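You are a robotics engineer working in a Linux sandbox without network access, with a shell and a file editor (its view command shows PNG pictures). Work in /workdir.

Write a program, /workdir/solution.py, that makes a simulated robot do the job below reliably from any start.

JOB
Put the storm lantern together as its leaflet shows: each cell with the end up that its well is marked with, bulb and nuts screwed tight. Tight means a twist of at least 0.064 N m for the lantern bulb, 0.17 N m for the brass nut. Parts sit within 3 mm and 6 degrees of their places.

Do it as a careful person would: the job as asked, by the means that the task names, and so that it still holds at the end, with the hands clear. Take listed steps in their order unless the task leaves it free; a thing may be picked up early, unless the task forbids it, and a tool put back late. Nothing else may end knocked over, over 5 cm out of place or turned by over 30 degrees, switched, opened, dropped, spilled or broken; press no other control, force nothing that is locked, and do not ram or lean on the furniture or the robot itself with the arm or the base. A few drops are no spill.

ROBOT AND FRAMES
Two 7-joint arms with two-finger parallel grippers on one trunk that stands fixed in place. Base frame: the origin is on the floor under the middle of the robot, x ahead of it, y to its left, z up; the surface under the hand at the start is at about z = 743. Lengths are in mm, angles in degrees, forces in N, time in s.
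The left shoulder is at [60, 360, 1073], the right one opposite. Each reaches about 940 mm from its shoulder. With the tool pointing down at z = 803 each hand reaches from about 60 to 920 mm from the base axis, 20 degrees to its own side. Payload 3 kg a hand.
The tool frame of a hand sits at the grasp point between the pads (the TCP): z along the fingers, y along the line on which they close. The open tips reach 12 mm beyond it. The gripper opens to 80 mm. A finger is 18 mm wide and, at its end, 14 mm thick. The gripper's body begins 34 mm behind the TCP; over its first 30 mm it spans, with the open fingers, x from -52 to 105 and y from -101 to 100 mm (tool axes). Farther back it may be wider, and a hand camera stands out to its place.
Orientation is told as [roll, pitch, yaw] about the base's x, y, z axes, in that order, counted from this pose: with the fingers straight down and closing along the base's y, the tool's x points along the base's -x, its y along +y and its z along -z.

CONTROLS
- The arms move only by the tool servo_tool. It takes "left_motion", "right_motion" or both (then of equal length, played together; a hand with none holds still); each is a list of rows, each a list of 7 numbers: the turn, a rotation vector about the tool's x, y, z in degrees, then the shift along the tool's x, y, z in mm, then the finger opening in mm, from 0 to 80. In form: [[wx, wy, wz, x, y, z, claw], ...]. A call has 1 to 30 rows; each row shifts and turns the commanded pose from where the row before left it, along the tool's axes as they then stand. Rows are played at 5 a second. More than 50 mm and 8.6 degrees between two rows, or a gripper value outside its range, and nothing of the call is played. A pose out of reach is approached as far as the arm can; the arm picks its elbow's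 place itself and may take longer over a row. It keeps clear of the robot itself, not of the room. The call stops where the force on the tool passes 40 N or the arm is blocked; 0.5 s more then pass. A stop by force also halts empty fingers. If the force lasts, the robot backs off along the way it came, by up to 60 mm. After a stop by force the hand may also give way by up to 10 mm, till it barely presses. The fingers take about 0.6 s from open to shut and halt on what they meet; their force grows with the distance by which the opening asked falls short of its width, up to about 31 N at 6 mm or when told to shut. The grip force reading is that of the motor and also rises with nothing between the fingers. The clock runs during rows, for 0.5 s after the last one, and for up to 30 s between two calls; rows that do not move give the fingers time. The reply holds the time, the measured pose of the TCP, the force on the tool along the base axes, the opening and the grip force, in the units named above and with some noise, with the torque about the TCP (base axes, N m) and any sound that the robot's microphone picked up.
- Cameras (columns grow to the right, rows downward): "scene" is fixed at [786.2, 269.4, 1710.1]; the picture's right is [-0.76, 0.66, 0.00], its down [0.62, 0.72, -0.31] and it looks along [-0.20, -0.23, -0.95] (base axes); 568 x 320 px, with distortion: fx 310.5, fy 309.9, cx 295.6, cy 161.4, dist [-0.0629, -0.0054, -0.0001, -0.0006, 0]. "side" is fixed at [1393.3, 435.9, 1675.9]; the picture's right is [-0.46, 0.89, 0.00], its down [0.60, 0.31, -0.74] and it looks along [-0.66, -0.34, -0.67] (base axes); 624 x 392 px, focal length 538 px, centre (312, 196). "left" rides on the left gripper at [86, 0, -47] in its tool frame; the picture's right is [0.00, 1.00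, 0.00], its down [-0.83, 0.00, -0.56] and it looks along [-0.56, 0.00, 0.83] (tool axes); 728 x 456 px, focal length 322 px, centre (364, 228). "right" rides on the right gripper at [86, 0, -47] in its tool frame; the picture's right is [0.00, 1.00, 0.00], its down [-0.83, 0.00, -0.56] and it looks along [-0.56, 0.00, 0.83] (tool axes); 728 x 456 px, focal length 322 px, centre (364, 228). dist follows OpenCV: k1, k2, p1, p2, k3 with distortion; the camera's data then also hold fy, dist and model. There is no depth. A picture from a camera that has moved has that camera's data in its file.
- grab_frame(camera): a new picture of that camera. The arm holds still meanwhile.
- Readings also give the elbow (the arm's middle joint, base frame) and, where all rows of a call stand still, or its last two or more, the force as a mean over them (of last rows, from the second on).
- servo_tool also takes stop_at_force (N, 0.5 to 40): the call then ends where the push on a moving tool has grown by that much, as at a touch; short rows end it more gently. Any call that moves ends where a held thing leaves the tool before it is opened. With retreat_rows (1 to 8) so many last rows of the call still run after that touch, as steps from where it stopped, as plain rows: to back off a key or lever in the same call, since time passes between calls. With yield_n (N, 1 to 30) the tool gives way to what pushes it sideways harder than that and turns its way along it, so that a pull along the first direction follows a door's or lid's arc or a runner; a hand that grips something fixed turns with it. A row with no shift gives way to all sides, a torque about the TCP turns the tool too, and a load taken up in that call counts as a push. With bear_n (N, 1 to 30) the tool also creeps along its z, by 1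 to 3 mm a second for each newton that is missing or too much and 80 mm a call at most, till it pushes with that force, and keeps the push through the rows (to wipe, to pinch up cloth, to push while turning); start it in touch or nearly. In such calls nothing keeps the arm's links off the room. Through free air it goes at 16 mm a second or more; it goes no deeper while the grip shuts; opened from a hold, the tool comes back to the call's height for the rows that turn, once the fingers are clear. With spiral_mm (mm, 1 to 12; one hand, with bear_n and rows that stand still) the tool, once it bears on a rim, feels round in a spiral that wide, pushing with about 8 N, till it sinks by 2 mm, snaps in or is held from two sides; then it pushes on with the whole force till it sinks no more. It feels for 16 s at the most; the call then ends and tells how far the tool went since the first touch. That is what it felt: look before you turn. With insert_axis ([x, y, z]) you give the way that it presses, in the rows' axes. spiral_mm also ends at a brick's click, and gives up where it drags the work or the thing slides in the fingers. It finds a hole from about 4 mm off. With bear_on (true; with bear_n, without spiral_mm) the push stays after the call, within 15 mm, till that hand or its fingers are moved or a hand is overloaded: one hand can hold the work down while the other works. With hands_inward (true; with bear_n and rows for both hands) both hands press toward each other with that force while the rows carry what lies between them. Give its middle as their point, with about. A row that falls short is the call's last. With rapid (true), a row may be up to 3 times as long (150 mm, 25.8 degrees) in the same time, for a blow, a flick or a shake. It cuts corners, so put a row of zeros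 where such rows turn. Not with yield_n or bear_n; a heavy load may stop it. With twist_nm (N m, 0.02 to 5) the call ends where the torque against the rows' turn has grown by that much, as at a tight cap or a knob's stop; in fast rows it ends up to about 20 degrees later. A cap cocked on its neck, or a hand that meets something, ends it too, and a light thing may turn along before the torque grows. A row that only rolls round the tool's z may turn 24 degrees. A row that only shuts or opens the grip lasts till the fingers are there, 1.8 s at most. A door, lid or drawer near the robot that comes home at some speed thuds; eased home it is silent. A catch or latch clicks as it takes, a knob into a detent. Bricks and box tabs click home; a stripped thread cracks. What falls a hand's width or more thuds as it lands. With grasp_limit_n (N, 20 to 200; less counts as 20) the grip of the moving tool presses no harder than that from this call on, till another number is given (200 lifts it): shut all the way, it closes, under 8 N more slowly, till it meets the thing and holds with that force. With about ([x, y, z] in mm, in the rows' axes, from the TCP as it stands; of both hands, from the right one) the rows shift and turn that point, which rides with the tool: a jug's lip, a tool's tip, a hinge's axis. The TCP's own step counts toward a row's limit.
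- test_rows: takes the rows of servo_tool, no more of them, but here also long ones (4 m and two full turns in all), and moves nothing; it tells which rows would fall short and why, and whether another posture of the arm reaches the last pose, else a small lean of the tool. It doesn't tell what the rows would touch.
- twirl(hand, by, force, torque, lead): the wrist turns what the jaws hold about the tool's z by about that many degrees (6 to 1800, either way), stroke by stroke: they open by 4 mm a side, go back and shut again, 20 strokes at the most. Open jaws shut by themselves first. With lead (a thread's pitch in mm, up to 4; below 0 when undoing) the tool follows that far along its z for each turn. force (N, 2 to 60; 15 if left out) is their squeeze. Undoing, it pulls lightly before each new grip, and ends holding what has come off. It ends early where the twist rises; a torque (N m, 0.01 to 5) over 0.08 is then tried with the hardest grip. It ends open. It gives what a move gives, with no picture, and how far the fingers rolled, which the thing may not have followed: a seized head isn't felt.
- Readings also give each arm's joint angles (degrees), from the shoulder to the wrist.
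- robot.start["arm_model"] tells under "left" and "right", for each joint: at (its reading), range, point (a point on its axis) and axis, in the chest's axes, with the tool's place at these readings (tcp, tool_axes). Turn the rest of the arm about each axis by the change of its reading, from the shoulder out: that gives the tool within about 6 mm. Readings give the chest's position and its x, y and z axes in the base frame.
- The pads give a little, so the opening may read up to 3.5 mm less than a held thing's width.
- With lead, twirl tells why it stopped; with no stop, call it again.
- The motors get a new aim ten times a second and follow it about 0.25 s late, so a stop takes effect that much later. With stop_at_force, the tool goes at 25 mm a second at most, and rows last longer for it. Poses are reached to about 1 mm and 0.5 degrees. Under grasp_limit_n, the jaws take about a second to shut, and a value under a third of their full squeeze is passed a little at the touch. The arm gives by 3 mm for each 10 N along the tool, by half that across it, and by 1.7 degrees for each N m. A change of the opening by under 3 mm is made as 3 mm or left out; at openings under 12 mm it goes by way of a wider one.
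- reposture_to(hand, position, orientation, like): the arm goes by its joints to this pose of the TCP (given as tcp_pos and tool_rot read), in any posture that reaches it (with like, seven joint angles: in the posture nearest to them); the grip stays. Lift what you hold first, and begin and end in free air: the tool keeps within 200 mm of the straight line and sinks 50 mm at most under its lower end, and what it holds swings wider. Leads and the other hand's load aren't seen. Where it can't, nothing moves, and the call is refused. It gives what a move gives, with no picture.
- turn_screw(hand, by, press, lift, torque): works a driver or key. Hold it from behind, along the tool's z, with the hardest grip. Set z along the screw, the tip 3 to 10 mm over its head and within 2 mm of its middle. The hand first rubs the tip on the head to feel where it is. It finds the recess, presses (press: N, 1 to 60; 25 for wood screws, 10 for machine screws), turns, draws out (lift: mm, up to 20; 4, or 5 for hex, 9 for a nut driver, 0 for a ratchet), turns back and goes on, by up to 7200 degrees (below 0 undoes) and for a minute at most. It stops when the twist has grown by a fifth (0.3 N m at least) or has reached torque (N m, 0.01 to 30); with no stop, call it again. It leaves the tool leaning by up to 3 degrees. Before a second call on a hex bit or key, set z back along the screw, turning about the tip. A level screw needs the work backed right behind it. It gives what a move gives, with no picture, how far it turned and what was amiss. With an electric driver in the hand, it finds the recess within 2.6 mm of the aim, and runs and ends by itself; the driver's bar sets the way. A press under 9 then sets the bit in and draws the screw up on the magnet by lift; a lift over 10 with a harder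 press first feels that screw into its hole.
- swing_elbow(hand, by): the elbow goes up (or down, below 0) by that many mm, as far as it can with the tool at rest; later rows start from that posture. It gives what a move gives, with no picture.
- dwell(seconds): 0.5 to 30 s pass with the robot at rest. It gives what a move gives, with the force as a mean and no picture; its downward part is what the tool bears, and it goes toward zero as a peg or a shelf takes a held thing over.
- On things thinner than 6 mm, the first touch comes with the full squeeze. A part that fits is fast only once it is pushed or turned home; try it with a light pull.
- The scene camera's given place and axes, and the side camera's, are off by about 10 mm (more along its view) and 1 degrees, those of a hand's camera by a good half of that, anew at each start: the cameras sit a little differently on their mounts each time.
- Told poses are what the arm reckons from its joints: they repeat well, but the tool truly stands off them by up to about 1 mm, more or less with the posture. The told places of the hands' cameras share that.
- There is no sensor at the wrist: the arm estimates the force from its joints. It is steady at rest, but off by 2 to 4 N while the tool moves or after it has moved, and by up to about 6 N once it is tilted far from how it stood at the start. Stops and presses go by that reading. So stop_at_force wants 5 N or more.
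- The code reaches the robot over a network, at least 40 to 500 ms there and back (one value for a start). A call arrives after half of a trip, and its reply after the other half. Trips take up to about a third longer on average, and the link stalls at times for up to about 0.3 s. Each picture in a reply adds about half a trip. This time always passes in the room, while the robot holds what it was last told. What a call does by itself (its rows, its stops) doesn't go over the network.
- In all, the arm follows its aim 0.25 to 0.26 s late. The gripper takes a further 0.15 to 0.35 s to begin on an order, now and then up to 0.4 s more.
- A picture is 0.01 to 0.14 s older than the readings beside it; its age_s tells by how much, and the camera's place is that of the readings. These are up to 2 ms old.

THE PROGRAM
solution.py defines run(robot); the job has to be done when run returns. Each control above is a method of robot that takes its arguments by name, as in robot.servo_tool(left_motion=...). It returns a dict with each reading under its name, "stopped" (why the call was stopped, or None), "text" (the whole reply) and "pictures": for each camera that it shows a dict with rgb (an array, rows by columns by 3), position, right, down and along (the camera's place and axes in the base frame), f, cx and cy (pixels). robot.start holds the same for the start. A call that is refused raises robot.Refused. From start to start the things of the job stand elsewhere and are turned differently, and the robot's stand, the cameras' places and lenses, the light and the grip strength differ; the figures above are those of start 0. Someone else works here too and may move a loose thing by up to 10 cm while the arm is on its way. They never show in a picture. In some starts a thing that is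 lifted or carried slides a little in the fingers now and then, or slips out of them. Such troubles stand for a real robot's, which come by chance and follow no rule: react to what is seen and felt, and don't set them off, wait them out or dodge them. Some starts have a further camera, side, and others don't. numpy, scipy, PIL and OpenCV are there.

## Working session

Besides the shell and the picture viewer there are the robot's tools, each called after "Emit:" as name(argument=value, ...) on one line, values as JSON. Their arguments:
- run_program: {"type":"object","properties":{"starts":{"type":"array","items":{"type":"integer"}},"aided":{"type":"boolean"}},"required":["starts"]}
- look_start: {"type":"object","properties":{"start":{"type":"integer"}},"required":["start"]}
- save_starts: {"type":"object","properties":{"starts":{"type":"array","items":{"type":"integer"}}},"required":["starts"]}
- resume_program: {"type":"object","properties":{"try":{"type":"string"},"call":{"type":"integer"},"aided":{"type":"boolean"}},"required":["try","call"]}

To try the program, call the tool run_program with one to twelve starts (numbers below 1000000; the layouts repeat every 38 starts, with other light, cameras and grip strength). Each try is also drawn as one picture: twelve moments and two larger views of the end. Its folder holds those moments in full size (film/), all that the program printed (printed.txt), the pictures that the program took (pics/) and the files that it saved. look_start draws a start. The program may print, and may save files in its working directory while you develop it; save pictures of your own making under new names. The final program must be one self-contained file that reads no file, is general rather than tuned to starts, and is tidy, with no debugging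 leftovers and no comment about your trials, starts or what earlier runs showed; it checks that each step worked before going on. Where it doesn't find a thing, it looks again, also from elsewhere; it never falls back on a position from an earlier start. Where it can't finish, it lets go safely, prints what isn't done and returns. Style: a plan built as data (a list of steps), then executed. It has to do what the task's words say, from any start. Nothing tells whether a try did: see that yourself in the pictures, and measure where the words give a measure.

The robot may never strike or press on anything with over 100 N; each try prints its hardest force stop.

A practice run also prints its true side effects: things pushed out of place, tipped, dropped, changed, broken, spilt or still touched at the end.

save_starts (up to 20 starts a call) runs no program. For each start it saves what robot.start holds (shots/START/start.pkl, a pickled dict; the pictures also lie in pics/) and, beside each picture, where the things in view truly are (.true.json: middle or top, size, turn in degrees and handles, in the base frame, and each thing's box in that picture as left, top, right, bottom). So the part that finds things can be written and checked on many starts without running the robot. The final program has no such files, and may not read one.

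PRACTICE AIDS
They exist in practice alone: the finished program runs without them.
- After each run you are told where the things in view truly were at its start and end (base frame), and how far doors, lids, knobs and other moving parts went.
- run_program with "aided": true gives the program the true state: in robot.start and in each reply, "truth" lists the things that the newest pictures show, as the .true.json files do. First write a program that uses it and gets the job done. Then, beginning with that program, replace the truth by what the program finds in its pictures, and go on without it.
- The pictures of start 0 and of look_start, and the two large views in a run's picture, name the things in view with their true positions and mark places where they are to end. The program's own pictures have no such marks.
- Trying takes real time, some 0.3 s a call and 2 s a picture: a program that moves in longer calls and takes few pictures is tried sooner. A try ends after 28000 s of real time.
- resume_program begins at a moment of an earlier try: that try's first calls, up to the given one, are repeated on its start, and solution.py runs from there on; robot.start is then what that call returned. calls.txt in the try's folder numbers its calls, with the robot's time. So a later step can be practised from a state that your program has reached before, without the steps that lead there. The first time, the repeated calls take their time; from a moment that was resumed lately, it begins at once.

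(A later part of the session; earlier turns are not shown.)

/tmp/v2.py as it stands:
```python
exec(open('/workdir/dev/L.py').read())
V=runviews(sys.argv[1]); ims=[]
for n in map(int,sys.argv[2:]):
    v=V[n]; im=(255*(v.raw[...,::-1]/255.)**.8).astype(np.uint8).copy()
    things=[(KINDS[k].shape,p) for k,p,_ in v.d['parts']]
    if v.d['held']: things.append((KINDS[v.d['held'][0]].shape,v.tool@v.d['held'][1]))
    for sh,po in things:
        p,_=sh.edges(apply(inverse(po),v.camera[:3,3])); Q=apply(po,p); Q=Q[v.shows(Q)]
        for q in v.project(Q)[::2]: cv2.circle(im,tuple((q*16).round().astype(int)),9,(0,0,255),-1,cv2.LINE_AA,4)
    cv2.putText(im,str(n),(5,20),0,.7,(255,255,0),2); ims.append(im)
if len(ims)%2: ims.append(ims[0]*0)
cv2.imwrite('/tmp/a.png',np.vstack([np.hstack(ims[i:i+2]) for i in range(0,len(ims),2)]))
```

Emit:
run_program(starts=[81,83,50,54,63,103,107,102,76,39,46,48])

```text
start 81: the program ran to its end; ended at 1572 s after 830 calls; force stops 0; side effects: none; picture: runs/043_start81/film.png
truly, at the start (base frame, mm): lantern base middle [612.0, -52.0, 829.0], turned -176.0 degrees; lantern cell middle [826.0, 91.0, 774.0], turned 33.0 degrees; lantern cell middle [673.0, 84.0, 774.0], turned 122.0 degrees; lantern cell middle [792.0, -114.0, 774.0], turned -43.0 degrees; lantern cell middle [741.0, 104.0, 774.0], turned -173.0 degrees; battery lid middle [787.0, -13.0, 765.0], turned -179.0 degrees; reflector cone middle [677.0, 198.0, 751.0], turned 147.0 degrees; lantern globe middle [458.0, 128.0, 781.0], turned 22.0 degrees; lantern hood middle [414.0, -8.0, 770.0], turned 77.0 degrees; lantern bulb middle [545.0, 126.0, 758.0], turned -121.0 degrees; brass nut middle [392.0, 224.0, 751.0], turned -8.0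 degrees; brass nut middle [600.0, 215.0, 751.0], turned 152.0 degrees; storm lantern leaflet middle [626.0, -319.0, 873.0], turned -169.0 degrees; spinner crank middle [750.0, -514.0, 1028.0], turned to 0.0 degrees (shut 0.0, open 360.0)
truly, at the end (base frame, mm): lantern base middle [612.0, -52.0, 829.0], turned -176.0 degrees; lantern cell middle [637.0, -73.0, 780.0], turned 51.0 degrees; lantern cell middle [634.0, -28.0, 780.0], turned -63.0 degrees; lantern cell middle [587.0, -30.0, 780.0], turned -67.0 degrees; lantern cell middle [591.0, -76.0, 780.0], turned -44.0 degrees; battery lid middle [612.0, -52.0, 813.0], turned -175.0 degrees; reflector cone middle [612.0, -53.0, 825.0], turned -39.0 degrees; lantern globe middle [613.0, -53.0, 855.0], turned 121.0 degrees; lantern hood middle [612.0, -53.0, 914.0], turned 4.0 degrees; lantern bulb middle [612.0, -52.0, 850.0], turned 61.0 degrees; brass nut middle [550.0, -57.0, 906.0], turned -99.0 degrees; brass nut middle [674.0, -48.0, 906.0], turned 112.0 degrees; spinner crank middle [750.0, -514.0, 1028.0], turned to 0.0 degrees (shut 0.0, open 360.0)
truly, parts that move: spinner crank turns from 0 (shut) to 360 (open) degrees: 0 at the start, 0 to 0 on the way, 0 at the end; spinner basket turns from 0 (shut) to 360 (open) degrees: 0 at the start, 0 to 0 on the way, 0 at the end
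The lantern is put together.
real 2980 cpu 156

start 83: the program ran to its end; ended at 1675 s after 860 calls; force stops 0; side effects: none; picture: runs/043_start83/film.png
truly, at the start (base frame, mm): lantern base middle [642.0, -23.0, 829.0], turned -91.0 degrees; lantern cell middle [868.0, 191.0, 774.0], turned -134.0 degrees; lantern cell middle [805.0, 120.0, 774.0], turned -44.0 degrees; lantern cell middle [872.0, 76.0, 774.0], turned 80.0 degrees; lantern cell middle [737.0, 110.0, 774.0], turned -66.0 degrees; battery lid middle [791.0, -37.0, 765.0], turned -179.0 degrees; reflector cone middle [623.0, 173.0, 751.0], turned 178.0 degrees; lantern globe middle [328.0, 161.0, 781.0], turned -179.0 degrees; lantern hood middle [408.0, -2.0, 770.0], turned -134.0 degrees; lantern bulb middle [655.0, 97.0, 758.0], turned -102.0 degrees; brass nut middle [686.0, 221.0, 750.0], turned 33.0 degrees; brass nut middle [540.0, 108.0, 751.0], turned 137.0 degrees; storm lantern leaflet middle [696.0, -329.0, 873.0], turned -169.0 degrees
truly, at the end (base frame, mm): lantern base middle [640.0, -23.0, 829.0], turned -93.0 degrees; lantern cell middle [616.0, -46.0, 780.0], turned -164.0 degrees; lantern cell middle [663.0, -47.0, 780.0], turned -7.0 degrees; lantern cell middle [665.0, -2.0, 780.0], turned 89.0 degrees; lantern cell middle [619.0, 1.0, 780.0], turned -170.0 degrees; battery lid middle [640.0, -23.0, 813.0], turned 87.0 degrees; reflector cone middle [640.0, -24.0, 825.0], turned -142.0 degrees; lantern globe middle [640.0, -22.0, 855.0], turned 123.0 degrees; lantern hood middle [640.0, -23.0, 914.0], turned -93.0 degrees; lantern bulb middle [640.0, -23.0, 850.0], turned -40.0 degrees; brass nut middle [637.0, -85.0, 906.0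], turned -140.0 degrees; brass nut middle [643.0, 39.0, 906.0], turned 154.0 degrees
truly, parts that move: spinner crank turns from 0 (shut) to 360 (open) degrees: 0 at the start, 0 to 0 on the way, 0 at the end
Trouble as I put on the battery lid: the right arm stopped in row 4 (right hand): the held thing left the tool; the commanded pose is now the measured one.
Trouble as I put on the battery lid: the battery lid sticks 4 mm above its seat.
The lantern is put together.
real 3234 cpu 144

start 50: the program ran to its end; ended at 1495 s after 801 calls; force stops 0; side effects: none; picture: runs/043_start50/film.png
truly, at the start (base frame, mm): lantern base middle [595.0, -104.0, 829.0], turned -79.0 degrees; lantern cell middle [754.0, 96.0, 774.0], turned 81.0 degrees; lantern cell middle [784.0, 181.0, 772.0], turned 158.0 degrees; lantern cell middle [839.0, -17.0, 774.0], turned -52.0 degrees; lantern cell middle [695.0, 38.0, 774.0], turned 155.0 degrees; battery lid middle [733.0, -102.0, 765.0], turned -99.0 degrees; reflector cone middle [485.0, -72.0, 751.0], turned 130.0 degrees; lantern globe middle [332.0, 32.0, 781.0], turned 156.0 degrees; lantern hood middle [355.0, -119.0, 770.0], turned 68.0 degrees; lantern bulb middle [536.0, 101.0, 758.0], turned -166.0 degrees; brass nut middle [459.0, 79.0, 751.0], turned -27.0 degrees; brass nut middle [256.0, 9.0, 751.0], turned 169.0 degrees; storm lantern leaflet middle [613.0, -380.0, 873.0], turned -173.0 degrees; spinner crank middle [700.0, -564.0, 1028.0], turned to 0.0 degrees (shut 0.0, open 360.0)
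truly, at the end (base frame, mm): lantern base middle [596.0, -105.0, 829.0], turned -81.0 degrees; lantern cell middle [622.0, -125.0, 780.0], turned 124.0 degrees; lantern cell middle [614.0, -79.0, 780.0], turned 142.0 degrees; lantern cell middle [577.0, -132.0, 780.0], turned 68.0 degrees; lantern cell middle [569.0, -87.0, 780.0], turned 21.0 degrees; battery lid middle [596.0, -105.0, 813.0], turned -80.0 degrees; reflector cone middle [596.0, -105.0, 825.0], turned 126.0 degrees; lantern globe middle [596.0, -105.0, 855.0], turned -169.0 degrees; lantern hood middle [596.0, -105.0, 914.0], turned 99.0 degrees; lantern bulb middle [596.0, -105.0, 850.0], turned -26.0 degrees; brass nut middle [586.0, -44.0, 906.0], turned -75.0 degrees; brass nut middle [606.0, -167.0, 906.0], turned 105.0 degrees; spinner crank middle [700.0, -564.0, 1028.0], turned to 0.0 degrees (shut 0.0, open 360.0)
truly, parts that move: spinner crank turns from 0 (shut) to 360 (open) degrees: 0 at the start, 0 to 0 on the way, 0 at the end
The lantern is put together.
real 3145 cpu 99

start 54: the program ran to its end; ended at 308 s after 137 calls; force stops 0; side effects: none; picture: runs/043_start54/film.png
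truly, at the start (base frame, mm): lantern base middle [604.0, -49.0, 829.0], turned 117.0 degrees; lantern cell middle [754.0, 96.0, 774.0], turned 112.0 degrees; lantern cell middle [649.0, 223.0, 773.0], turned -83.0 degrees; lantern cell middle [790.0, 8.0, 774.0], turned -132.0 degrees; lantern cell middle [671.0, 78.0, 774.0], turned 104.0 degrees; battery lid middle [770.0, -111.0, 765.0], turned -94.0 degrees; reflector cone middle [817.0, 182.0, 751.0], turned 71.0 degrees; lantern globe middle [367.0, 121.0, 781.0], turned -177.0 degrees; lantern hood middle [411.0, -81.0, 770.0], turned -80.0 degrees; lantern bulb middle [470.0, 113.0, 758.0], turned -159.0 degrees; brass nut middle [570.0, 105.0, 751.0], turned -157.0 degrees; brass nut middle [453.0, 38.0, 751.0], turned 63.0 degrees; storm lantern leaflet middle [603.0, -338.0, 873.0], turned 177.0 degrees; spinner crank middle [750.0, -514.0, 1028.0], turned to 0.0 degrees (shut 0.0, open 360.0); salad oil bottle middle [930.0, -520.0, 999.0], turned 80.0 degrees; spinner lid middle [750.0, -680.0, 1073.0], turned -90.0 degrees
truly, at the end (base frame, mm): lantern base middle [604.0, -49.0, 829.0], turned 117.0 degrees; lantern cell middle [635.0, -59.0, 780.0], turned 49.0 degrees; lantern cell middle [649.0, 223.0, 773.0], turned -83.0 degrees; lantern cell middle [790.0, 8.0, 774.0], turned -132.0 degrees; lantern cell middle [574.0, -39.0, 780.0], turned 31.0 degrees; battery lid middle [770.0, -111.0, 765.0], turned -94.0 degrees; reflector cone middle [817.0, 182.0, 751.0], turned 71.0 degrees; lantern globe middle [367.0, 121.0, 781.0], turned -177.0 degrees; lantern hood middle [411.0, -81.0, 770.0], turned -80.0 degrees; lantern bulb middle [470.0, 113.0, 758.0], turned -159.0 degrees; brass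 nut middle [570.0, 105.0, 751.0], turned -157.0 degrees; brass nut middle [453.0, 38.0, 751.0], turned 63.0 degrees; spinner crank middle [750.0, -514.0, 1028.0], turned to 0.0 degrees (shut 0.0, open 360.0)
truly, parts that move: spinner crank turns from 0 (shut) to 360 (open) degrees: 0 at the start, 0 to 0 on the way, 0 at the end
Trouble as I put in a cell with its minus end up: the left arm cannot reach its goal.
Trouble as I put in a cell with its minus end up: the left arm cannot reach its goal.
Trouble as I put in a cell with its minus end up: the left arm cannot reach its goal.
Trouble as I put in a cell with its minus end up: the left arm cannot reach its goal.
Trouble as I put in a cell with its minus end up: the left arm cannot reach its goal.
Not done: put in a cell with its minus end up; press that cell home; put in a cell with its minus end up; press that cell home; put on the battery lid; put on the reflector cone; set the bulb in its socket; screw the bulb tight; put on the globe; put on the hood; set the first nut on its rod; run the first nut down; set the second nut on its rod; run the second nut down; screw the second nut tight; screw the first nut tight; go over the second nut again.
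real 594 cpu 94

start 63: the program ran to its end; ended at 1469 s after 798 calls; force stops 0; side effects: none; picture: runs/043_start63/film.png
truly, at the start (base frame, mm): lantern base middle [556.0, -149.0, 829.0], turned 86.0 degrees; lantern cell middle [827.0, 107.0, 774.0], turned -4.0 degrees; lantern cell middle [531.0, 53.0, 774.0], turned 22.0 degrees; lantern cell middle [834.0, -43.0, 774.0], turned 116.0 degrees; lantern cell middle [736.0, -129.0, 774.0], turned 171.0 degrees; battery lid middle [775.0, -229.0, 765.0], turned 10.0 degrees; reflector cone middle [715.0, -12.0, 751.0], turned -16.0 degrees; lantern globe middle [505.0, -21.0, 781.0], turned 107.0 degrees; lantern hood middle [358.0, 8.0, 770.0], turned -26.0 degrees; lantern bulb middle [402.0, -170.0, 758.0], turned 83.0 degrees; brass nut middle [568.0, 123.0, 749.0], turned -83.0 degrees; brass nut middle [589.0, -20.0, 751.0], turned 7.0 degrees; spinner crank middle [750.0, -614.0, 1028.0], turned to 0.0 degrees (shut 0.0, open 360.0); storm lantern leaflet middle [683.0, -438.0, 873.0], turned -179.0 degrees; spinner lid middle [750.0, -780.0, 1073.0], turned -90.0 degrees; lid middle [930.0, -620.0, 1093.0], turned 80.0 degrees
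truly, at the end (base frame, mm): lantern base middle [555.0, -148.0, 829.0], turned 85.0 degrees; lantern cell middle [581.0, -127.0, 780.0], turned -101.0 degrees; lantern cell middle [534.0, -123.0, 780.0], turned -112.0 degrees; lantern cell middle [530.0, -168.0, 780.0], turned 170.0 degrees; lantern cell middle [577.0, -172.0, 780.0], turned -115.0 degrees; battery lid middle [555.0, -148.0, 813.0], turned 85.0 degrees; reflector cone middle [555.0, -148.0, 825.0], turned -3.0 degrees; lantern globe middle [555.0, -149.0, 855.0], turned 62.0 degrees; lantern hood middle [555.0, -147.0, 914.0], turned -95.0 degrees; lantern bulb middle [555.0, -148.0, 850.0], turned -131.0 degrees; brass nut middle [550.0, -209.0, 906.0], turned -71.0 degrees; brass nut middle [561.0, -86.0, 906.0], turned 7.0 degrees
truly, parts that move: spinner crank turns from 0 (shut) to 360 (open) degrees: 0 at the start, 0 to 0 on the way, 0 at the end
The lantern is put together.
real 2880 cpu 111

start 103: the program ran to its end; ended at 1549 s after 735 calls; force stops 0; side effects: ln globe on the floor; picture: runs/043_start103/film.png
truly, at the start (base frame, mm): lantern base middle [502.0, -105.0, 829.0], turned 20.0 degrees; lantern cell middle [817.0, 195.0, 774.0], turned -139.0 degrees; lantern cell middle [782.0, 103.0, 774.0], turned 138.0 degrees; lantern cell middle [859.0, 26.0, 774.0], turned 68.0 degrees; lantern cell middle [680.0, 92.0, 774.0], turned -157.0 degrees; battery lid middle [734.0, -24.0, 765.0], turned 89.0 degrees; reflector cone middle [313.0, 61.0, 751.0], turned 179.0 degrees; lantern globe middle [269.0, 203.0, 781.0], turned 36.0 degrees; lantern hood middle [316.0, -86.0, 770.0], turned 136.0 degrees; lantern bulb middle [414.0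, 147.0, 758.0], turned -156.0 degrees; brass nut middle [417.0, 222.0, 748.0], turned 23.0 degrees; brass nut middle [494.0, 59.0, 751.0], turned 40.0 degrees; storm lantern leaflet middle [504.0, -350.0, 873.0], turned -174.0 degrees; large tier middle [907.0, 147.0, 756.0], turned 180.0 degrees
truly, at the end (base frame, mm): lantern base middle [502.0, -106.0, 829.0], turned 19.0 degrees; lantern cell middle [530.0, -120.0, 780.0], turned -75.0 degrees; lantern cell middle [488.0, -135.0, 780.0], turned 100.0 degrees; lantern cell middle [472.0, -91.0, 780.0], turned -104.0 degrees; lantern cell middle [517.0, -76.0, 780.0], turned -8.0 degrees; battery lid middle [501.0, -106.0, 813.0], turned 20.0 degrees; reflector cone middle [501.0, -106.0, 825.0], turned 154.0 degrees; lantern globe middle [-175.0, 799.0, 29.0], turned 41.0 degrees; lantern hood middle [316.0, -86.0, 770.0], turned 136.0 degrees; lantern bulb middle [501.0, -106.0, 850.0], turned -108.0 degrees; brass nut middle [417.0, 222.0, 748.0], turned 23.0 degrees; brass nut middle [494.0, 59.0, 751.0], turned 40.0 degrees; spinner crank middle [700.0, -514.0, 1028.0], turned to 0.0 degrees (shut 0.0, open 360.0); storm lantern leaflet middle [504.0, -350.0, 873.0], turned -174.0 degrees
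truly, parts that move: spinner basket turns from 0 (shut) to 360 (open) degrees: 0 at the start, 0 to 0 on the way, 0 at the end; spinner crank turns from 0 (shut) to 360 (open) degrees: 0 at the start, 0 to 0 on the way, 0 at the end
Trouble as I put in a cell with its plus end up: the left arm stopped in row 5 (left hand): the held thing left the tool; the commanded pose is now the measured one.
Trouble as I put on the globe: the right arm stopped in row 4 (right hand): the held thing left the tool; the commanded pose is now the measured one.
Trouble as I put on the globe: no hand can bring the globe to its place.
Trouble as I put on the globe: no hand can bring the globe to its place.
Trouble as I put on the globe: no hand can bring the globe to its place.
Trouble as I put on the globe: no hand can bring the globe to its place.
Not done: put on the globe; put on the hood; set the first nut on its rod; run the first nut down; set the second nut on its rod; run the second nut down; screw the second nut tight; screw the first nut tight; go over the second nut again.
real 2355 cpu 433

start 107: the program ran to its end; ended at 1309 s after 770 calls; force stops 0; side effects: none; picture: runs/043_start107/film.png
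truly, at the start (base frame, mm): lantern base middle [588.0, -117.0, 829.0], turned 17.0 degrees; lantern cell middle [744.0, 159.0, 774.0], turned 116.0 degrees; lantern cell middle [569.0, 171.0, 773.0], turned -9.0 degrees; lantern cell middle [780.0, -162.0, 774.0], turned -57.0 degrees; lantern cell middle [701.0, 89.0, 774.0], turned 9.0 degrees; battery lid middle [777.0, -21.0, 765.0], turned -159.0 degrees; reflector cone middle [648.0, 155.0, 751.0], turned -176.0 degrees; lantern globe middle [323.0, 15.0, 781.0], turned 48.0 degrees; lantern hood middle [402.0, -113.0, 770.0], turned 12.0 degrees; lantern bulb middle [498.0, 87.0, 758.0], turned 22.0 degrees; brass nut middle [412.0, 25.0, 751.0], turned 65.0 degrees; brass nut middle [594.0, 35.0, 751.0], turned -138.0 degrees; storm lantern leaflet middle [666.0, -408.0, 873.0], turned -177.0 degrees
truly, at the end (base frame, mm): lantern base middle [587.0, -118.0, 829.0], turned 17.0 degrees; lantern cell middle [558.0, -102.0, 780.0], turned -109.0 degrees; lantern cell middle [616.0, -134.0, 780.0], turned 65.0 degrees; lantern cell middle [602.0, -89.0, 780.0], turned -169.0 degrees; lantern cell middle [572.0, -146.0, 780.0], turned -24.0 degrees; battery lid middle [587.0, -118.0, 813.0], turned -163.0 degrees; reflector cone middle [588.0, -118.0, 825.0], turned -59.0 degrees; lantern globe middle [588.0, -118.0, 855.0], turned 145.0 degrees; lantern hood middle [587.0, -118.0, 914.0], turned -164.0 degrees; lantern bulb middle [587.0, -118.0, 850.0], turned -111.0 degrees; brass nut middle [646.0, -100.0, 906.0], turned 117.0 degrees; brass nut middle [528.0, -136.0, 906.0], turned -152.0 degrees
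truly, parts that move: spinner crank turns from 0 (shut) to 360 (open) degrees: 0 at the start, 0 to 0 on the way, 0 at the end
The lantern is put together.
real 2461 cpu 115

start 102: the program ran to its end; ended at 1592 s after 824 calls; force stops 0; side effects: none; picture: runs/043_start102/film.png
truly, at the start (base frame, mm): lantern base middle [565.0, 21.0, 829.0], turned 103.0 degrees; lantern cell middle [772.0, 161.0, 774.0], turned 160.0 degrees; lantern cell middle [674.0, 154.0, 774.0], turned -155.0 degrees; lantern cell middle [790.0, 35.0, 774.0], turned 24.0 degrees; lantern cell middle [726.0, 3.0, 774.0], turned 179.0 degrees; battery lid middle [738.0, -116.0, 765.0], turned 53.0 degrees; reflector cone middle [450.0, -69.0, 751.0], turned -170.0 degrees; lantern globe middle [308.0, 137.0, 781.0], turned 174.0 degrees; lantern hood middle [296.0, -23.0, 770.0], turned -55.0 degrees; lantern bulb middle [432.0, 78.0, 758.0], turned 163.0 degrees; brass nut middle [311.0, 204.0, 751.0], turned 162.0 degrees; brass nut middle [553.0, 159.0, 751.0], turned -127.0 degrees; storm lantern leaflet middle [481.0, -344.0, 873.0], turned -179.0 degrees; spinner crank middle [700.0, -514.0, 1028.0], turned to 0.0 degrees (shut 0.0, open 360.0)
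truly, at the end (base frame, mm): lantern base middle [566.0, 20.0, 829.0], turned 102.0 degrees; lantern cell middle [593.0, 2.0, 780.0], turned -178.0 degrees; lantern cell middle [539.0, 38.0, 780.0], turned 119.0 degrees; lantern cell middle [548.0, -7.0, 780.0], turned -22.0 degrees; lantern cell middle [585.0, 47.0, 780.0], turned -28.0 degrees; battery lid middle [567.0, 20.0, 813.0], turned -78.0 degrees; reflector cone middle [567.0, 21.0, 825.0], turned 123.0 degrees; lantern globe middle [567.0, 20.0, 855.0], turned -139.0 degrees; lantern hood middle [566.0, 20.0, 914.0], turned 101.0 degrees; lantern bulb middle [567.0, 20.0, 850.0], turned 157.0 degrees; brass nut middle [579.0, -41.0, 906.0], turned 149.0 degrees; brass nut middle [554.0, 81.0, 906.0], turned -64.0 degrees; spinner crank middle [700.0, -514.0, 1028.0], turned to 0.0 degrees (shut 0.0, open 360.0); storm lantern leaflet middle [481.0, -344.0, 873.0], turned -179.0 degrees
truly, parts that move: spinner crank turns from 0 (shut) to 360 (open) degrees: 0 at the start, 0 to 0 on the way, 0 at the end
The lantern is put together.
real 3134 cpu 132

start 76: the program ran to its end; ended at 1420 s after 788 calls; force stops 0; side effects: none; picture: runs/043_start76/film.png
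truly, at the start (base frame, mm): lantern base middle [562.0, -34.0, 829.0], turned -73.0 degrees; lantern cell middle [792.0, 155.0, 774.0], turned 101.0 degrees; lantern cell middle [731.0, 157.0, 774.0], turned 51.0 degrees; lantern cell middle [765.0, 93.0, 774.0], turned -156.0 degrees; lantern cell middle [745.0, -35.0, 774.0], turned 150.0 degrees; battery lid middle [733.0, -149.0, 765.0], turned -17.0 degrees; reflector cone middle [631.0, 104.0, 751.0], turned -74.0 degrees; lantern globe middle [339.0, 145.0, 781.0], turned 129.0 degrees; lantern hood middle [355.0, -87.0, 770.0], turned 63.0 degrees; lantern bulb middle [442.0, 67.0, 758.0], turned 10.0 degrees; brass nut middle [423.0, 129.0, 751.0], turned 75.0 degrees; brass nut middle [352.0, 65.0, 751.0], turned -94.0 degrees; storm lantern leaflet middle [525.0, -369.0, 873.0], turned 170.0 degrees; spinner crank middle [700.0, -564.0, 1028.0], turned to 0.0 degrees (shut 0.0, open 360.0); salad oil bottle middle [880.0, -570.0, 999.0], turned 80.0 degrees
truly, at the end (base frame, mm): lantern base middle [559.0, -30.0, 829.0], turned -87.0 degrees; lantern cell middle [538.0, -54.0, 780.0], turned -17.0 degrees; lantern cell middle [535.0, -9.0, 780.0], turned -1.0 degrees; lantern cell middle [584.0, -52.0, 780.0], turned -127.0 degrees; lantern cell middle [581.0, -7.0, 780.0], turned 34.0 degrees; battery lid middle [560.0, -31.0, 813.0], turned 94.0 degrees; reflector cone middle [560.0, -30.0, 825.0], turned -41.0 degrees; lantern globe middle [560.0, -30.0, 855.0], turned 173.0 degrees; lantern hood middle [560.0, -31.0, 914.0], turned 93.0 degrees; lantern bulb middle [560.0, -31.0, 850.0], turned -34.0 degrees; brass nut middle [563.0, -92.0, 906.0], turned 116.0 degrees; brass nut middle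 [556.0, 32.0, 906.0], turned -40.0 degrees; spinner crank middle [700.0, -564.0, 1028.0], turned to 0.0 degrees (shut 0.0, open 360.0); storm lantern leaflet middle [525.0, -369.0, 873.0], turned 170.0 degrees
truly, parts that move: spinner crank turns from 0 (shut) to 360 (open) degrees: 0 at the start, 0 to 0 on the way, 0 at the end
The lantern is put together.
real 2819 cpu 127

start 39: the program ran to its end; ended at 1608 s after 866 calls; force stops 0; side effects: none; picture: runs/043_start39/film.png
truly, at the start (base frame, mm): lantern base middle [532.0, -87.0, 829.0], turned 92.0 degrees; lantern cell middle [818.0, 155.0, 774.0], turned 92.0 degrees; lantern cell middle [715.0, 118.0, 774.0], turned -175.0 degrees; lantern cell middle [741.0, 65.0, 774.0], turned -166.0 degrees; lantern cell middle [551.0, 87.0, 774.0], turned 150.0 degrees; battery lid middle [702.0, -56.0, 765.0], turned -154.0 degrees; reflector cone middle [479.0, 30.0, 751.0], turned -166.0 degrees; lantern globe middle [294.0, 105.0, 781.0], turned 111.0 degrees; lantern hood middle [349.0, -99.0, 770.0], turned 27.0 degrees; lantern bulb middle [379.0, 52.0, 758.0], turned 134.0 degrees; brass nut middle [641.0, 127.0, 751.0], turned -113.0 degrees; brass nut middle [642.0, 79.0, 751.0], turned -119.0 degrees; storm lantern leaflet middle [490.0, -384.0, 873.0], turned 178.0 degrees; spinner crank middle [700.0, -564.0, 1028.0], turned to 0.0 degrees (shut 0.0, open 360.0); lid middle [880.0, -570.0, 1093.0], turned 80.0 degrees; salad oil bottle middle [880.0, -570.0, 999.0], turned 80.0 degrees
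truly, at the end (base frame, mm): lantern base middle [531.0, -87.0, 829.0], turned 91.0 degrees; lantern cell middle [554.0, -62.0, 780.0], turned 169.0 degrees; lantern cell middle [554.0, -109.0, 780.0], turned -33.0 degrees; lantern cell middle [508.0, -110.0, 780.0], turned 79.0 degrees; lantern cell middle [508.0, -64.0, 780.0], turned 37.0 degrees; battery lid middle [531.0, -87.0, 813.0], turned 92.0 degrees; reflector cone middle [531.0, -87.0, 825.0], turned -171.0 degrees; lantern globe middle [531.0, -87.0, 855.0], turned 77.0 degrees; lantern hood middle [531.0, -87.0, 914.0], turned -89.0 degrees; lantern bulb middle [531.0, -87.0, 850.0], turned 151.0 degrees; brass nut middle [532.0, -149.0, 906.0], turned 42.0 degrees; brass nut middle [530.0, -25.0, 906.0], turned 135.0 degrees; spinner crank middle [700.0, -564.0, 1028.0], turned to 0.0 degrees (shut 0.0, open 360.0); storm lantern leaflet middle [490.0, -384.0, 873.0], turned 178.0 degrees
truly, parts that move: spinner crank turns from 0 (shut) to 360 (open) degrees: 0 at the start, 0 to 0 on the way, 0 at the end
Trouble as I put in a cell with its minus end up: the left arm stopped (left hand): the held thing left the tool; the commanded pose is now the measured one.
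Trouble as I set the first nut on its rod: the left arm stopped in row 4 (left hand): the held thing left the tool; the commanded pose is now the measured one.
The lantern is put together.
real 3184 cpu 189

start 46: the program ran to its end; ended at 1338 s after 759 calls; force stops 0; side effects: none; picture: runs/043_start46/film.png
truly, at the start (base frame, mm): lantern base middle [618.0, 82.0, 829.0], turned -6.0 degrees; lantern cell middle [796.0, 203.0, 774.0], turned 157.0 degrees; lantern cell middle [628.0, 206.0, 774.0], turned 6.0 degrees; lantern cell middle [774.0, 86.0, 774.0], turned -95.0 degrees; lantern cell middle [636.0, -87.0, 774.0], turned 10.0 degrees; battery lid middle [781.0, -64.0, 765.0], turned 174.0 degrees; reflector cone middle [550.0, -96.0, 751.0], turned 38.0 degrees; lantern globe middle [347.0, 118.0, 781.0], turned -162.0 degrees; lantern hood middle [389.0, -23.0, 770.0], turned -86.0 degrees; lantern bulb middle [492.0, 66.0, 758.0], turned 61.0 degrees; brass nut middle [414.0, 193.0, 751.0], turned 34.0 degrees; brass nut middle [484.0, -37.0, 751.0], turned 13.0 degrees; storm lantern leaflet middle [586.0, -326.0, 873.0], turned 168.0 degrees; spinner crank middle [750.0, -514.0, 1028.0], turned to 0.0 degrees (shut 0.0, open 360.0); largest tier middle [965.0, -73.0, 756.0], turned 180.0 degrees; salad oil bottle middle [930.0, -520.0, 999.0], turned 80.0 degrees
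truly, at the end (base frame, mm): lantern base middle [616.0, 80.0, 829.0], turned -8.0 degrees; lantern cell middle [636.0, 54.0, 780.0], turned -10.0 degrees; lantern cell middle [590.0, 60.0, 780.0], turned -42.0 degrees; lantern cell middle [597.0, 107.0, 780.0], turned -43.0 degrees; lantern cell middle [643.0, 100.0, 780.0], turned 172.0 degrees; battery lid middle [616.0, 80.0, 813.0], turned 172.0 degrees; reflector cone middle [617.0, 80.0, 825.0], turned 61.0 degrees; lantern globe middle [617.0, 80.0, 855.0], turned -175.0 degrees; lantern hood middle [617.0, 80.0, 914.0], turned 172.0 degrees; lantern bulb middle [616.0, 80.0, 850.0], turned -46.0 degrees; brass nut middle [678.0, 72.0, 906.0], turned 107.0 degrees; brass nut middle [555.0, 89.0, 906.0], turned 15.0 degrees; spinner crank middle [750.0, -514.0, 1028.0], turned to 0.0 degrees (shut 0.0, open 360.0)
truly, parts that move: spinner crank turns from 0 (shut) to 360 (open) degrees: 0 at the start, 0 to 0 on the way, 0 at the end
The lantern is put together.
real 2692 cpu 102

start 48: the program ran to its end; ended at 1028 s after 514 calls; force stops 0; side effects: ln globe is still touched; picture: runs/043_start48/film.png
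truly, at the start (base frame, mm): lantern base middle [535.0, -58.0, 829.0], turned 104.0 degrees; lantern cell middle [759.0, 110.0, 774.0], turned 144.0 degrees; lantern cell middle [412.0, 206.0, 774.0], turned 10.0 degrees; lantern cell middle [820.0, 118.0, 774.0], turned 107.0 degrees; lantern cell middle [678.0, 50.0, 774.0], turned 142.0 degrees; battery lid middle [722.0, -70.0, 765.0], turned 29.0 degrees; reflector cone middle [644.0, 165.0, 751.0], turned -68.0 degrees; lantern globe middle [490.0, 120.0, 781.0], turned 60.0 degrees; lantern hood middle [326.0, -49.0, 770.0], turned -63.0 degrees; lantern bulb middle [600.0, 79.0, 758.0], turned -10.0 degrees; brass nut middle [299.0, 166.0, 751.0], turned 86.0 degrees; brass nut middle [291.0, 98.0, 751.0], turned 32.0 degrees; storm lantern leaflet middle [650.0, -321.0, 873.0], turned -171.0 degrees; spinner crank middle [700.0, -514.0, 1028.0], turned to 0.0 degrees (shut 0.0, open 360.0)
truly, at the end (base frame, mm): lantern base middle [494.0, -54.0, 829.0], turned 151.0 degrees; lantern cell middle [485.0, -23.0, 780.0], turned 170.0 degrees; lantern cell middle [524.0, -45.0, 780.0], turned 77.0 degrees; lantern cell middle [502.0, -85.0, 780.0], turned 13.0 degrees; lantern cell middle [463.0, -63.0, 780.0], turned 98.0 degrees; battery lid middle [494.0, -54.0, 813.0], turned -28.0 degrees; reflector cone middle [494.0, -54.0, 825.0], turned 128.0 degrees; lantern globe middle [460.0, 90.0, 826.0], turned -151.0 degrees; lantern hood middle [326.0, -49.0, 770.0], turned -63.0 degrees; lantern bulb middle [494.0, -54.0, 850.0], turned -54.0 degrees; brass nut middle [299.0, 166.0, 751.0], turned 86.0 degrees; brass nut middle [291.0, 98.0, 751.0], turned 32.0 degrees; spinner crank middle [700.0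, -514.0, 1028.0], turned to 0.0 degrees (shut 0.0, open 360.0); storm lantern leaflet middle [650.0, -321.0, 873.0], turned -171.0 degrees
truly, parts that move: spinner crank turns from 0 (shut) to 360 (open) degrees: 0 at the start, 0 to 0 on the way, 0 at the end
Trouble as I put on the globe: no clear way for the left arm.
Trouble as I put on the globe: no clear way for the left arm.
Trouble as I put on the globe: no clear way for the left arm.
Trouble as I put on the globe: no clear way for the left arm.
Trouble as I put on the globe: no clear way for the left arm.
Trouble as I take the hands clear: no clear way for the left arm.
Trouble as I take the hands clear: no clear way for the left arm.
Trouble as I take the hands clear: no clear way for the left arm.
Trouble as I take the hands clear: no clear way for the left arm.
Trouble as I take the hands clear: no clear way for the left arm.
Not done: put on the globe; put on the hood; set the first nut on its rod; run the first nut down; set the second nut on its rod; run the second nut down; screw the second nut tight; screw the first nut tight; go over the second nut again.
real 1670 cpu 143
```

```bash
cd /workdir/runs; grep -v " went " 043_start54/log.txt | tail -22 | cut -c1-260; echo; grep -n "" 043_start48/log.txt | sed -n '/put on the globe/,$p' | cut -c1-260 | head -30; grep -E "hidden|home \[" 043_start48/log.txt | cut -c1-200
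```

```text
216 #35 regard cell [-0.12 -0.03 -0.06] [-0.19 -0.05 -0.  ] 0.73
216 #35 lantern [-0.09 -0.01 -0.28] [604.5 -48.2 743.1|t0.1 y117.1] 0.86 4
222 #36 regard cell [ 0.37 -0.01 -0.32] [ 0.19  0.18 -0.01] 0.79
222 #36 lantern [0.02 0.05 0.27] [604.4 -48.2 743.4|t0.1 y117.0] 0.84 4
227 #36 down 34 None 33.6 [-1.3  0.5  2. ]
229 #36 down 8 None 8.3 [-3.1 -1.7  1.3]
231 #36 down 4 None 3.8 [-3.  -0.2  1.4]
232 #36 STEP press that cell home k4 call 112
240 #36 press -0.0 [-7.5  4.5 18.8]
244 #37 lantern [-0.08 -0.02 -0.38] [604.4 -48.2 743.0|t0.1 y117.0] 0.76 4
244 #37 inspect cell 0.81 0.7 0.74
244 #37 STEP put in a cell with its minus end up k5 call 120
244 #37 route cell left [655.1 227.1 744.9|t6.0 y45.0] 26.69 32.4 True False
253 #37 TROUBLE the left arm cannot reach its goal @ travel:1026 < go:1046 < go_over:1049 < close_in:1588 < pick:1603 < fetch:1704 < enter:1809 < put_in:1935 < attempt:2114
256 #37 route cell left [655.1 227.1 744.9|t6.0 y45.0] 26.69 32.4 True False
264 #37 TROUBLE the left arm cannot reach its goal @ travel:1026 < go:1046 < go_over:1049 < close_in:1588 < pick:1603 < fetch:1704 < enter:1809 < put_in:1935 < attempt:2114
268 #37 route cell left [655.1 227.1 744.9|t6.0 y45.0] 26.69 32.4 True False
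277 #37 TROUBLE the left arm cannot reach its goal @ travel:1026 < go:1046 < go_over:1049 < close_in:1588 < pick:1603 < fetch:1704 < enter:1809 < put_in:1935 < attempt:2114
280 #37 route cell left [655.1 227.1 744.9|t6.0 y45.0] 26.69 32.4 True False
288 #37 TROUBLE the left arm cannot reach its goal @ travel:1026 < go:1046 < go_over:1049 < close_in:1588 < pick:1603 < fetch:1704 < enter:1809 < put_in:1935 < attempt:2114
292 #37 route cell left [655.1 227.1 744.9|t6.0 y45.0] 26.69 32.4 True False
299 #37 TROUBLE the left arm cannot reach its goal @ travel:1026 < go:1046 < go_over:1049 < close_in:1588 < pick:1603 < fetch:1704 < enter:1809 < put_in:1935 < attempt:2114

243:958 #98 STEP put on the globe k13 call 476
244:958 #98 route globe left [460.0 90.0 743.0|t0.0 y150.0] 4.48 58.5 False False
245:965 #98 went right [-7, -44, 0, 134, 0, 90, -7] [370.4 -400.3 1229.8|t179.9 y179.8] 0.54
246:968 #98 went left [26, 0, 8, 139, 0, 41, -86] [460.2 89.7 948.8|t179.8 y60.0] 0.41
247:968 #99 pick look globe [459.9 89.9 742.9|t0.3 y150.0] 0.64
248:974 #100 reconsidered [459.9 89.9 742.9|t0.3 y150.0] [459.5 90.0 743.1|t0.3 y-0.0] 0.58
249:974 #100 pick look globe [459.5 90.0 743.1|t0.3 y-0.0] 0.58
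250:986 #100 closed globe 58.3 25.3 [-0.6  0.5  1.5]
251:988 #101 regard globe [-0.16  0.53  0.34] [ 0.32 -0.39 -0.01] 0.61
252:988 #101 TROUBLE no clear way for the left arm @ crossing:1019 < travel:1028 < go:1046 < go_over:1049 < approach:1771 < enter:1814 < put_in:1935 < attempt:2114
253:991 #101 TROUBLE no clear way for the left arm @ crossing:1019 < travel:1028 < go:1046 < go_over:1049 < approach:1771 < enter:1814 < put_in:1935 < attempt:2114
254:995 #101 TROUBLE no clear way for the left arm @ crossing:1019 < travel:1028 < go:1046 < put_down:1680 < empty:1730 < recover:1895 < attempt:2113
255:998 #101 TROUBLE no clear way for the left arm @ crossing:1019 < travel:1028 < go:1046 < put_down:1680 < empty:1730 < recover:1895 < attempt:2113
256:1001 #101 TROUBLE no clear way for the left arm @ crossing:1019 < travel:1028 < go:1046 < put_down:1680 < empty:1730 < recover:1895 < attempt:2113
257:1004 #101 TROUBLE no clear way for the left arm @ crossing:1019 < travel:1028 < go:1046 < put_down:1680 < empty:1730 < retire:1735 < attempt:2114
258:1010 #101 TROUBLE no clear way for the left arm @ crossing:1019 < travel:1028 < go:1046 < put_down:1680 < empty:1730 < retire:1735 < attempt:2114
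259:1016 #101 TROUBLE no clear way for the left arm @ crossing:1019 < travel:1028 < go:1046 < put_down:1680 < empty:1730 < retire:1735 < attempt:2114
260:1022 #101 TROUBLE no clear way for the left arm @ crossing:1019 < travel:1028 < go:1046 < put_down:1680 < empty:1730 < retire:1735 < attempt:2114
261:1028 #101 TROUBLE no clear way for the left arm @ crossing:1019 < travel:1028 < go:1046 < put_down:1680 < empty:1730 < retire:1735 < attempt:2114
```

```bash
cd /workdir/runs; sed -n '/put on the globe/,$p' 043_start103/log.txt | cut -c1-220 | head -48
```

```text
814 #91 STEP put on the globe k13 call 420
814 #91 route globe right [269.3 202.9 743.3|t0.1 y-0.0] 4.47 58.5 False False
820 #91 went right [67, 17, 3, 115, -2, 48, 71] [267.9 203.6 949.1|t179.6 y180.0] 1.16
820 #92 pick look globe [267.7 204.6 743.3|t0.3 y0.0] 0.74
825 #93 pick look globe [267.6 204.5 743.4|t0.3 y0.0] 0.73
830 #93 closed globe 57.8 32.2 [-0.3 -0.7 -0.3]
830 #93 CALL 428 servo_tool stopped in row 4 (right hand): the held thing left the tool; the commanded pose is now the measured one []
831 #93 TROUBLE the right arm stopped in row 4 (right hand): the held thing left the tool; the commanded pose is now the measured one @ move:876 < pick:1607 < fetch:1704 < enter:1809 < put_in:1935 < attempt:2114
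831 #93 CALL 429 dwell None ['heard: thud']
840 #93 went right [-7, -44, 0, 134, 0, 90, -7] [369.6 -399.5 1229.9|t179.8 y180.0] 0.65
842 #93 went left [22, -16, 1, 140, 12, 84, 19] [355.1 190.0 1027.9|t149.8 y179.9] 0.19
843 #94 went left [22, -16, 1, 141, 12, 83, 19] [355.1 190.1 1027.9|t149.9 y179.9] 0.22
844 #95 went left [27, -14, 0, 139, 13, 83, 22] [354.9 164.6 1028.2|t150.0 y179.8] 0.73
844 #96 search globe 230 [470.4 212.6 768.8|t86.2 y90.0] 0.68 3
876 #96 went left [21, 1, -6, 123, 15, 84, 25] [472.1 196.9 1028.0|t149.8 y-165.0] 0.49
877 #97 went left [21, 0, -6, 123, 15, 84, 25] [471.9 196.8 1028.0|t149.9 y-165.1] 0.37
877 #98 verify globe [470.8 212.7 768.1|t85.1 y90.0] 0.53 2
877 #98 route globe right [470.8 212.7 768.1|t85.1 y90.0] 8.11 58.5 True False
884 #98 went left [-7, -44, 0, 134, 0, 90, -7] [369.9 399.8 1229.9|t179.9 y-179.9] 0.24
890 #98 went right [50, 44, -2, 69, 16, 74, -47] [497.7 223.8 962.7|t164.3 y-89.9] 0.39
890 #99 reconsidered [470.8 212.7 768.1|t85.1 y90.0] [467.6 213.7 767.9|t84.7 y89.8] 0.19
890 #99 not confirmed globe [470.8 212.7 768.1|t85.1 y90.0] [467.6 213.7 767.9|t84.7 y89.8] 0.19
890 #99 pick look globe [470.8 212.7 768.1|t85.1 y90.0] 0.19
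897 #99 went right [-7, -44, -1, 134, 0, 89, -7] [369.9 -399.9 1229.9|t179.7 y180.0] 0.17
900 #99 went left [16, 14, 0, 105, 8, 91, 14] [541.1 189.6 1028.3|t149.9 y-179.9] 0.67
902 #100 went left [17, 3, 1, 119, 9, 87, 16] [473.2 190.0 1028.7|t150.0 y-179.9] 0.81
903 #101 went left [17, 3, 1, 119, 9, 87, 16] [473.5 190.1 1028.5|t149.9 y-179.9] 0.66
903 #102 search globe 230 [454.0 400.1 742.8|t0.2 y-0.0] 0.42 3
912 #102 went left [16, -2, 0, 126, 15, 83, 26] [455.4 197.0 1027.8|t149.9 y-164.8] 0.56
914 #103 went left [16, -2, 0, 126, 15, 83, 25] [455.5 196.8 1027.8|t149.9 y-165.0] 0.38
914 #104 verify globe [489.8 402.8 772.0|t91.3 y-0.0] 0.67 2
914 #104 route globe left [489.8 402.8 772.0|t91.3 y-0.0] 55.55 58.5 True False
924 #104 went left [4, -19, -1, 150, -20, 50, -164] [467.3 375.7 1006.7|t164.9 y-0.1] 0.25
924 #105 reconsidered [489.8 402.8 772.0|t91.3 y-0.0] [494.8 412.1 768.9|t85.6 y-177.8] 0.34
924 #105 not confirmed globe [489.8 402.8 772.0|t91.3 y-0.0] [494.8 412.1 768.9|t85.6 y-177.8] 0.34
924 #105 pick look globe [489.8 402.8 772.0|t91.3 y-0.0] 0.34
932 #105 went left [17, 10, 0, 109, 8, 89, 14] [521.7 190.0 1027.9|t150.1 y179.9] 0.01
934 #106 went left [18, 0, 1, 123, 9, 86, 16] [454.5 189.8 1028.1|t150.2 y179.8] 0.41
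935 #107 went left [18, 0, 1, 123, 9, 86, 16] [454.6 189.7 1028.2|t150.2 y179.8] 0.58
935 #108 search globe 230 [513.9 212.9 770.4|t86.3 y90.0] 0.6 3
962 #108 went left [15, 7, -1, 114, 14, 86, 25] [515.8 196.1 1028.5|t150.1 y-164.6] 0.94
963 #109 went left [15, 7, -1, 114, 14, 86, 25] [515.4 196.2 1028.4|t150.2 y-164.8] 0.61
963 #110 verify globe [514.0 212.3 769.6|t84.9 y90.1] 0.53 2
963 #110 route globe right [514.0 212.3 769.6|t84.9 y90.1] 3.29 58.5 True False
970 #110 went left [-7, -44, 0, 135, 0, 89, -7] [369.7 399.5 1230.1|t179.8 y180.0] 0.59
975 #110 went right [50, 38, 2, 81, 3, 56, -40] [512.9 222.5 949.9|t174.9 y-89.9] 1.12
975 #111 reconsidered [514.0 212.3 769.6|t84.9 y90.1] [515.5 252.9 742.9|t0.0 y0.0] 0.18
975 #111 not confirmed globe [514.0 212.3 769.6|t84.9 y90.1] [515.5 252.9 742.9|t0.0 y0.0] 0.18
```

```bash
cd /workdir/runs; python3 /tmp/v2.py 043_start103 93 94 97 99 100 102; sed -n '/put on the globe/,$p' 043_start103/log.txt | grep -v " went " | cut -c1-160 | sed -n '22,70p'
```

```text
963 #110 verify globe [514.0 212.3 769.6|t84.9 y90.1] 0.53 2
963 #110 route globe right [514.0 212.3 769.6|t84.9 y90.1] 3.29 58.5 True False
975 #111 reconsidered [514.0 212.3 769.6|t84.9 y90.1] [515.5 252.9 742.9|t0.0 y0.0] 0.18
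975 #111 not confirmed globe [514.0 212.3 769.6|t84.9 y90.1] [515.5 252.9 742.9|t0.0 y0.0] 0.18
975 #111 pick look globe [514.0 212.3 769.6|t84.9 y90.1] 0.18
988 #114 search globe 230 [562.1 268.0 766.0|t82.2 y178.8] 0.59 1
1000 #116 verify globe [520.9 268.1 743.0|t0.1 y0.0] 0.16 2
1000 #116 search globe 230 [503.5 415.4 742.8|t0.4 y0.0] 0.4 3
1005 #118 verify globe [468.3 411.2 772.0|t87.3 y0.0] 0.61 2
1005 #118 route globe left [468.3 411.2 772.0|t87.3 y0.0] 54.76 58.5 True False
1009 #119 reconsidered [468.3 411.2 772.0|t87.3 y0.0] [547.0 410.1 780.7|t104.6 y0.0] 0.35
1009 #119 not confirmed globe [468.3 411.2 772.0|t87.3 y0.0] [547.0 410.1 780.7|t104.6 y0.0] 0.35
1009 #119 pick look globe [468.3 411.2 772.0|t87.3 y0.0] 0.35
1017 #122 search globe 230 [501.5 212.6 769.0|t86.0 y90.0] 0.55 3
1029 #124 verify globe [500.1 212.4 767.6|t85.1 y90.0] 0.52 2
1029 #124 route globe right [500.1 212.4 767.6|t85.1 y90.0] 3.23 58.5 True False
1040 #125 reconsidered [500.1 212.4 767.6|t85.1 y90.0] [542.1 251.2 778.0|t99.6 y-0.0] 0.28
1040 #125 not confirmed globe [500.1 212.4 767.6|t85.1 y90.0] [542.1 251.2 778.0|t99.6 y-0.0] 0.28
1040 #125 pick look globe [500.1 212.4 767.6|t85.1 y90.0] 0.28
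1054 #128 search globe 230 [537.9 411.9 771.4|t91.4 y-0.0] 0.56 3
1065 #130 verify globe [541.9 411.5 772.7|t92.7 y-0.3] 0.69 2
1065 #130 route globe left [541.9 411.5 772.7|t92.7 y-0.3] 54.91 58.5 True False
1076 #131 reconsidered [541.9 411.5 772.7|t92.7 y-0.3] [504.9 372.2 764.3|t77.7 y90.0] 0.41
1076 #131 pick look globe [504.9 372.2 764.3|t77.7 y90.0] 0.41
1078 #131 route globe left [504.9 372.2 764.3|t77.7 y90.0] 51.31 58.5 True False
1090 #132 reconsidered [504.9 372.2 764.3|t77.7 y90.0] [545.9 409.4 774.3|t93.4 y0.0] 0.6
1090 #132 pick look globe [545.9 409.4 774.3|t93.4 y0.0] 0.6
1092 #132 TROUBLE no hand can bring the globe to its place @ fetch:1709 < enter:1809 < put_in:1935 < attempt:2114
1095 #132 route globe left [545.9 409.4 774.3|t93.4 y0.0] 54.68 58.5 True False
1105 #133 reconsidered [545.9 409.4 774.3|t93.4 y0.0] [547.9 403.6 774.7|t94.6 y-0.0] 0.34
1105 #133 not confirmed globe [545.9 409.4 774.3|t93.4 y0.0] [547.9 403.6 774.7|t94.6 y-0.0] 0.34
1105 #133 pick look globe [545.9 409.4 774.3|t93.4 y0.0] 0.34
1116 #136 search globe 230 [642.4 212.5 769.6|t86.3 y90.0] 0.6 3
1138 #138 verify globe [646.9 212.6 768.8|t84.9 y90.1] 0.61 2
1138 #138 route globe left [646.9 212.6 768.8|t84.9 y90.1] 7.82 58.5 True False
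1145 #139 reconsidered [646.9 212.6 768.8|t84.9 y90.1] [683.6 250.4 776.5|t98.5 y-0.0] 0.37
1145 #139 not confirmed globe [646.9 212.6 768.8|t84.9 y90.1] [683.6 250.4 776.5|t98.5 y-0.0] 0.37
1145 #139 pick look globe [646.9 212.6 768.8|t84.9 y90.1] 0.37
1153 #142 search globe 230 [642.4 417.6 766.3|t85.1 y180.0] 0.57 3
1171 #144 verify globe [572.1 415.1 769.0|t84.6 y0.0] 0.52 2
1171 #144 route globe left [572.1 415.1 769.0|t84.6 y0.0] 55.48 58.5 True False
1177 #145 reconsidered [572.1 415.1 769.0|t84.6 y0.0] [574.7 414.3 765.5|t79.8 y-1.2] 0.43
1177 #145 pick look globe [574.7 414.3 765.5|t79.8 y-1.2] 0.43
1178 #145 route globe left [574.7 414.3 765.5|t79.8 y-1.2] 55.95 58.5 True False
1182 #146 reconsidered [574.7 414.3 765.5|t79.8 y-1.2] [619.4 443.3 771.4|t87.7 y-90.0] 0.53
1182 #146 pick look globe [619.4 443.3 771.4|t87.7 y-90.0] 0.53
1184 #146 route globe left [619.4 443.3 771.4|t87.7 y-90.0] 63.31 58.5 True False
1189 #147 reconsidered [619.4 443.3 771.4|t87.7 y-90.0] [619.9 444.8 779.4|t100.4 y90.8] 0.32
1189 #147 not confirmed globe [619.4 443.3 771.4|t87.7 y-90.0] [619.9 444.8 779.4|t100.4 y90.8] 0.32
```

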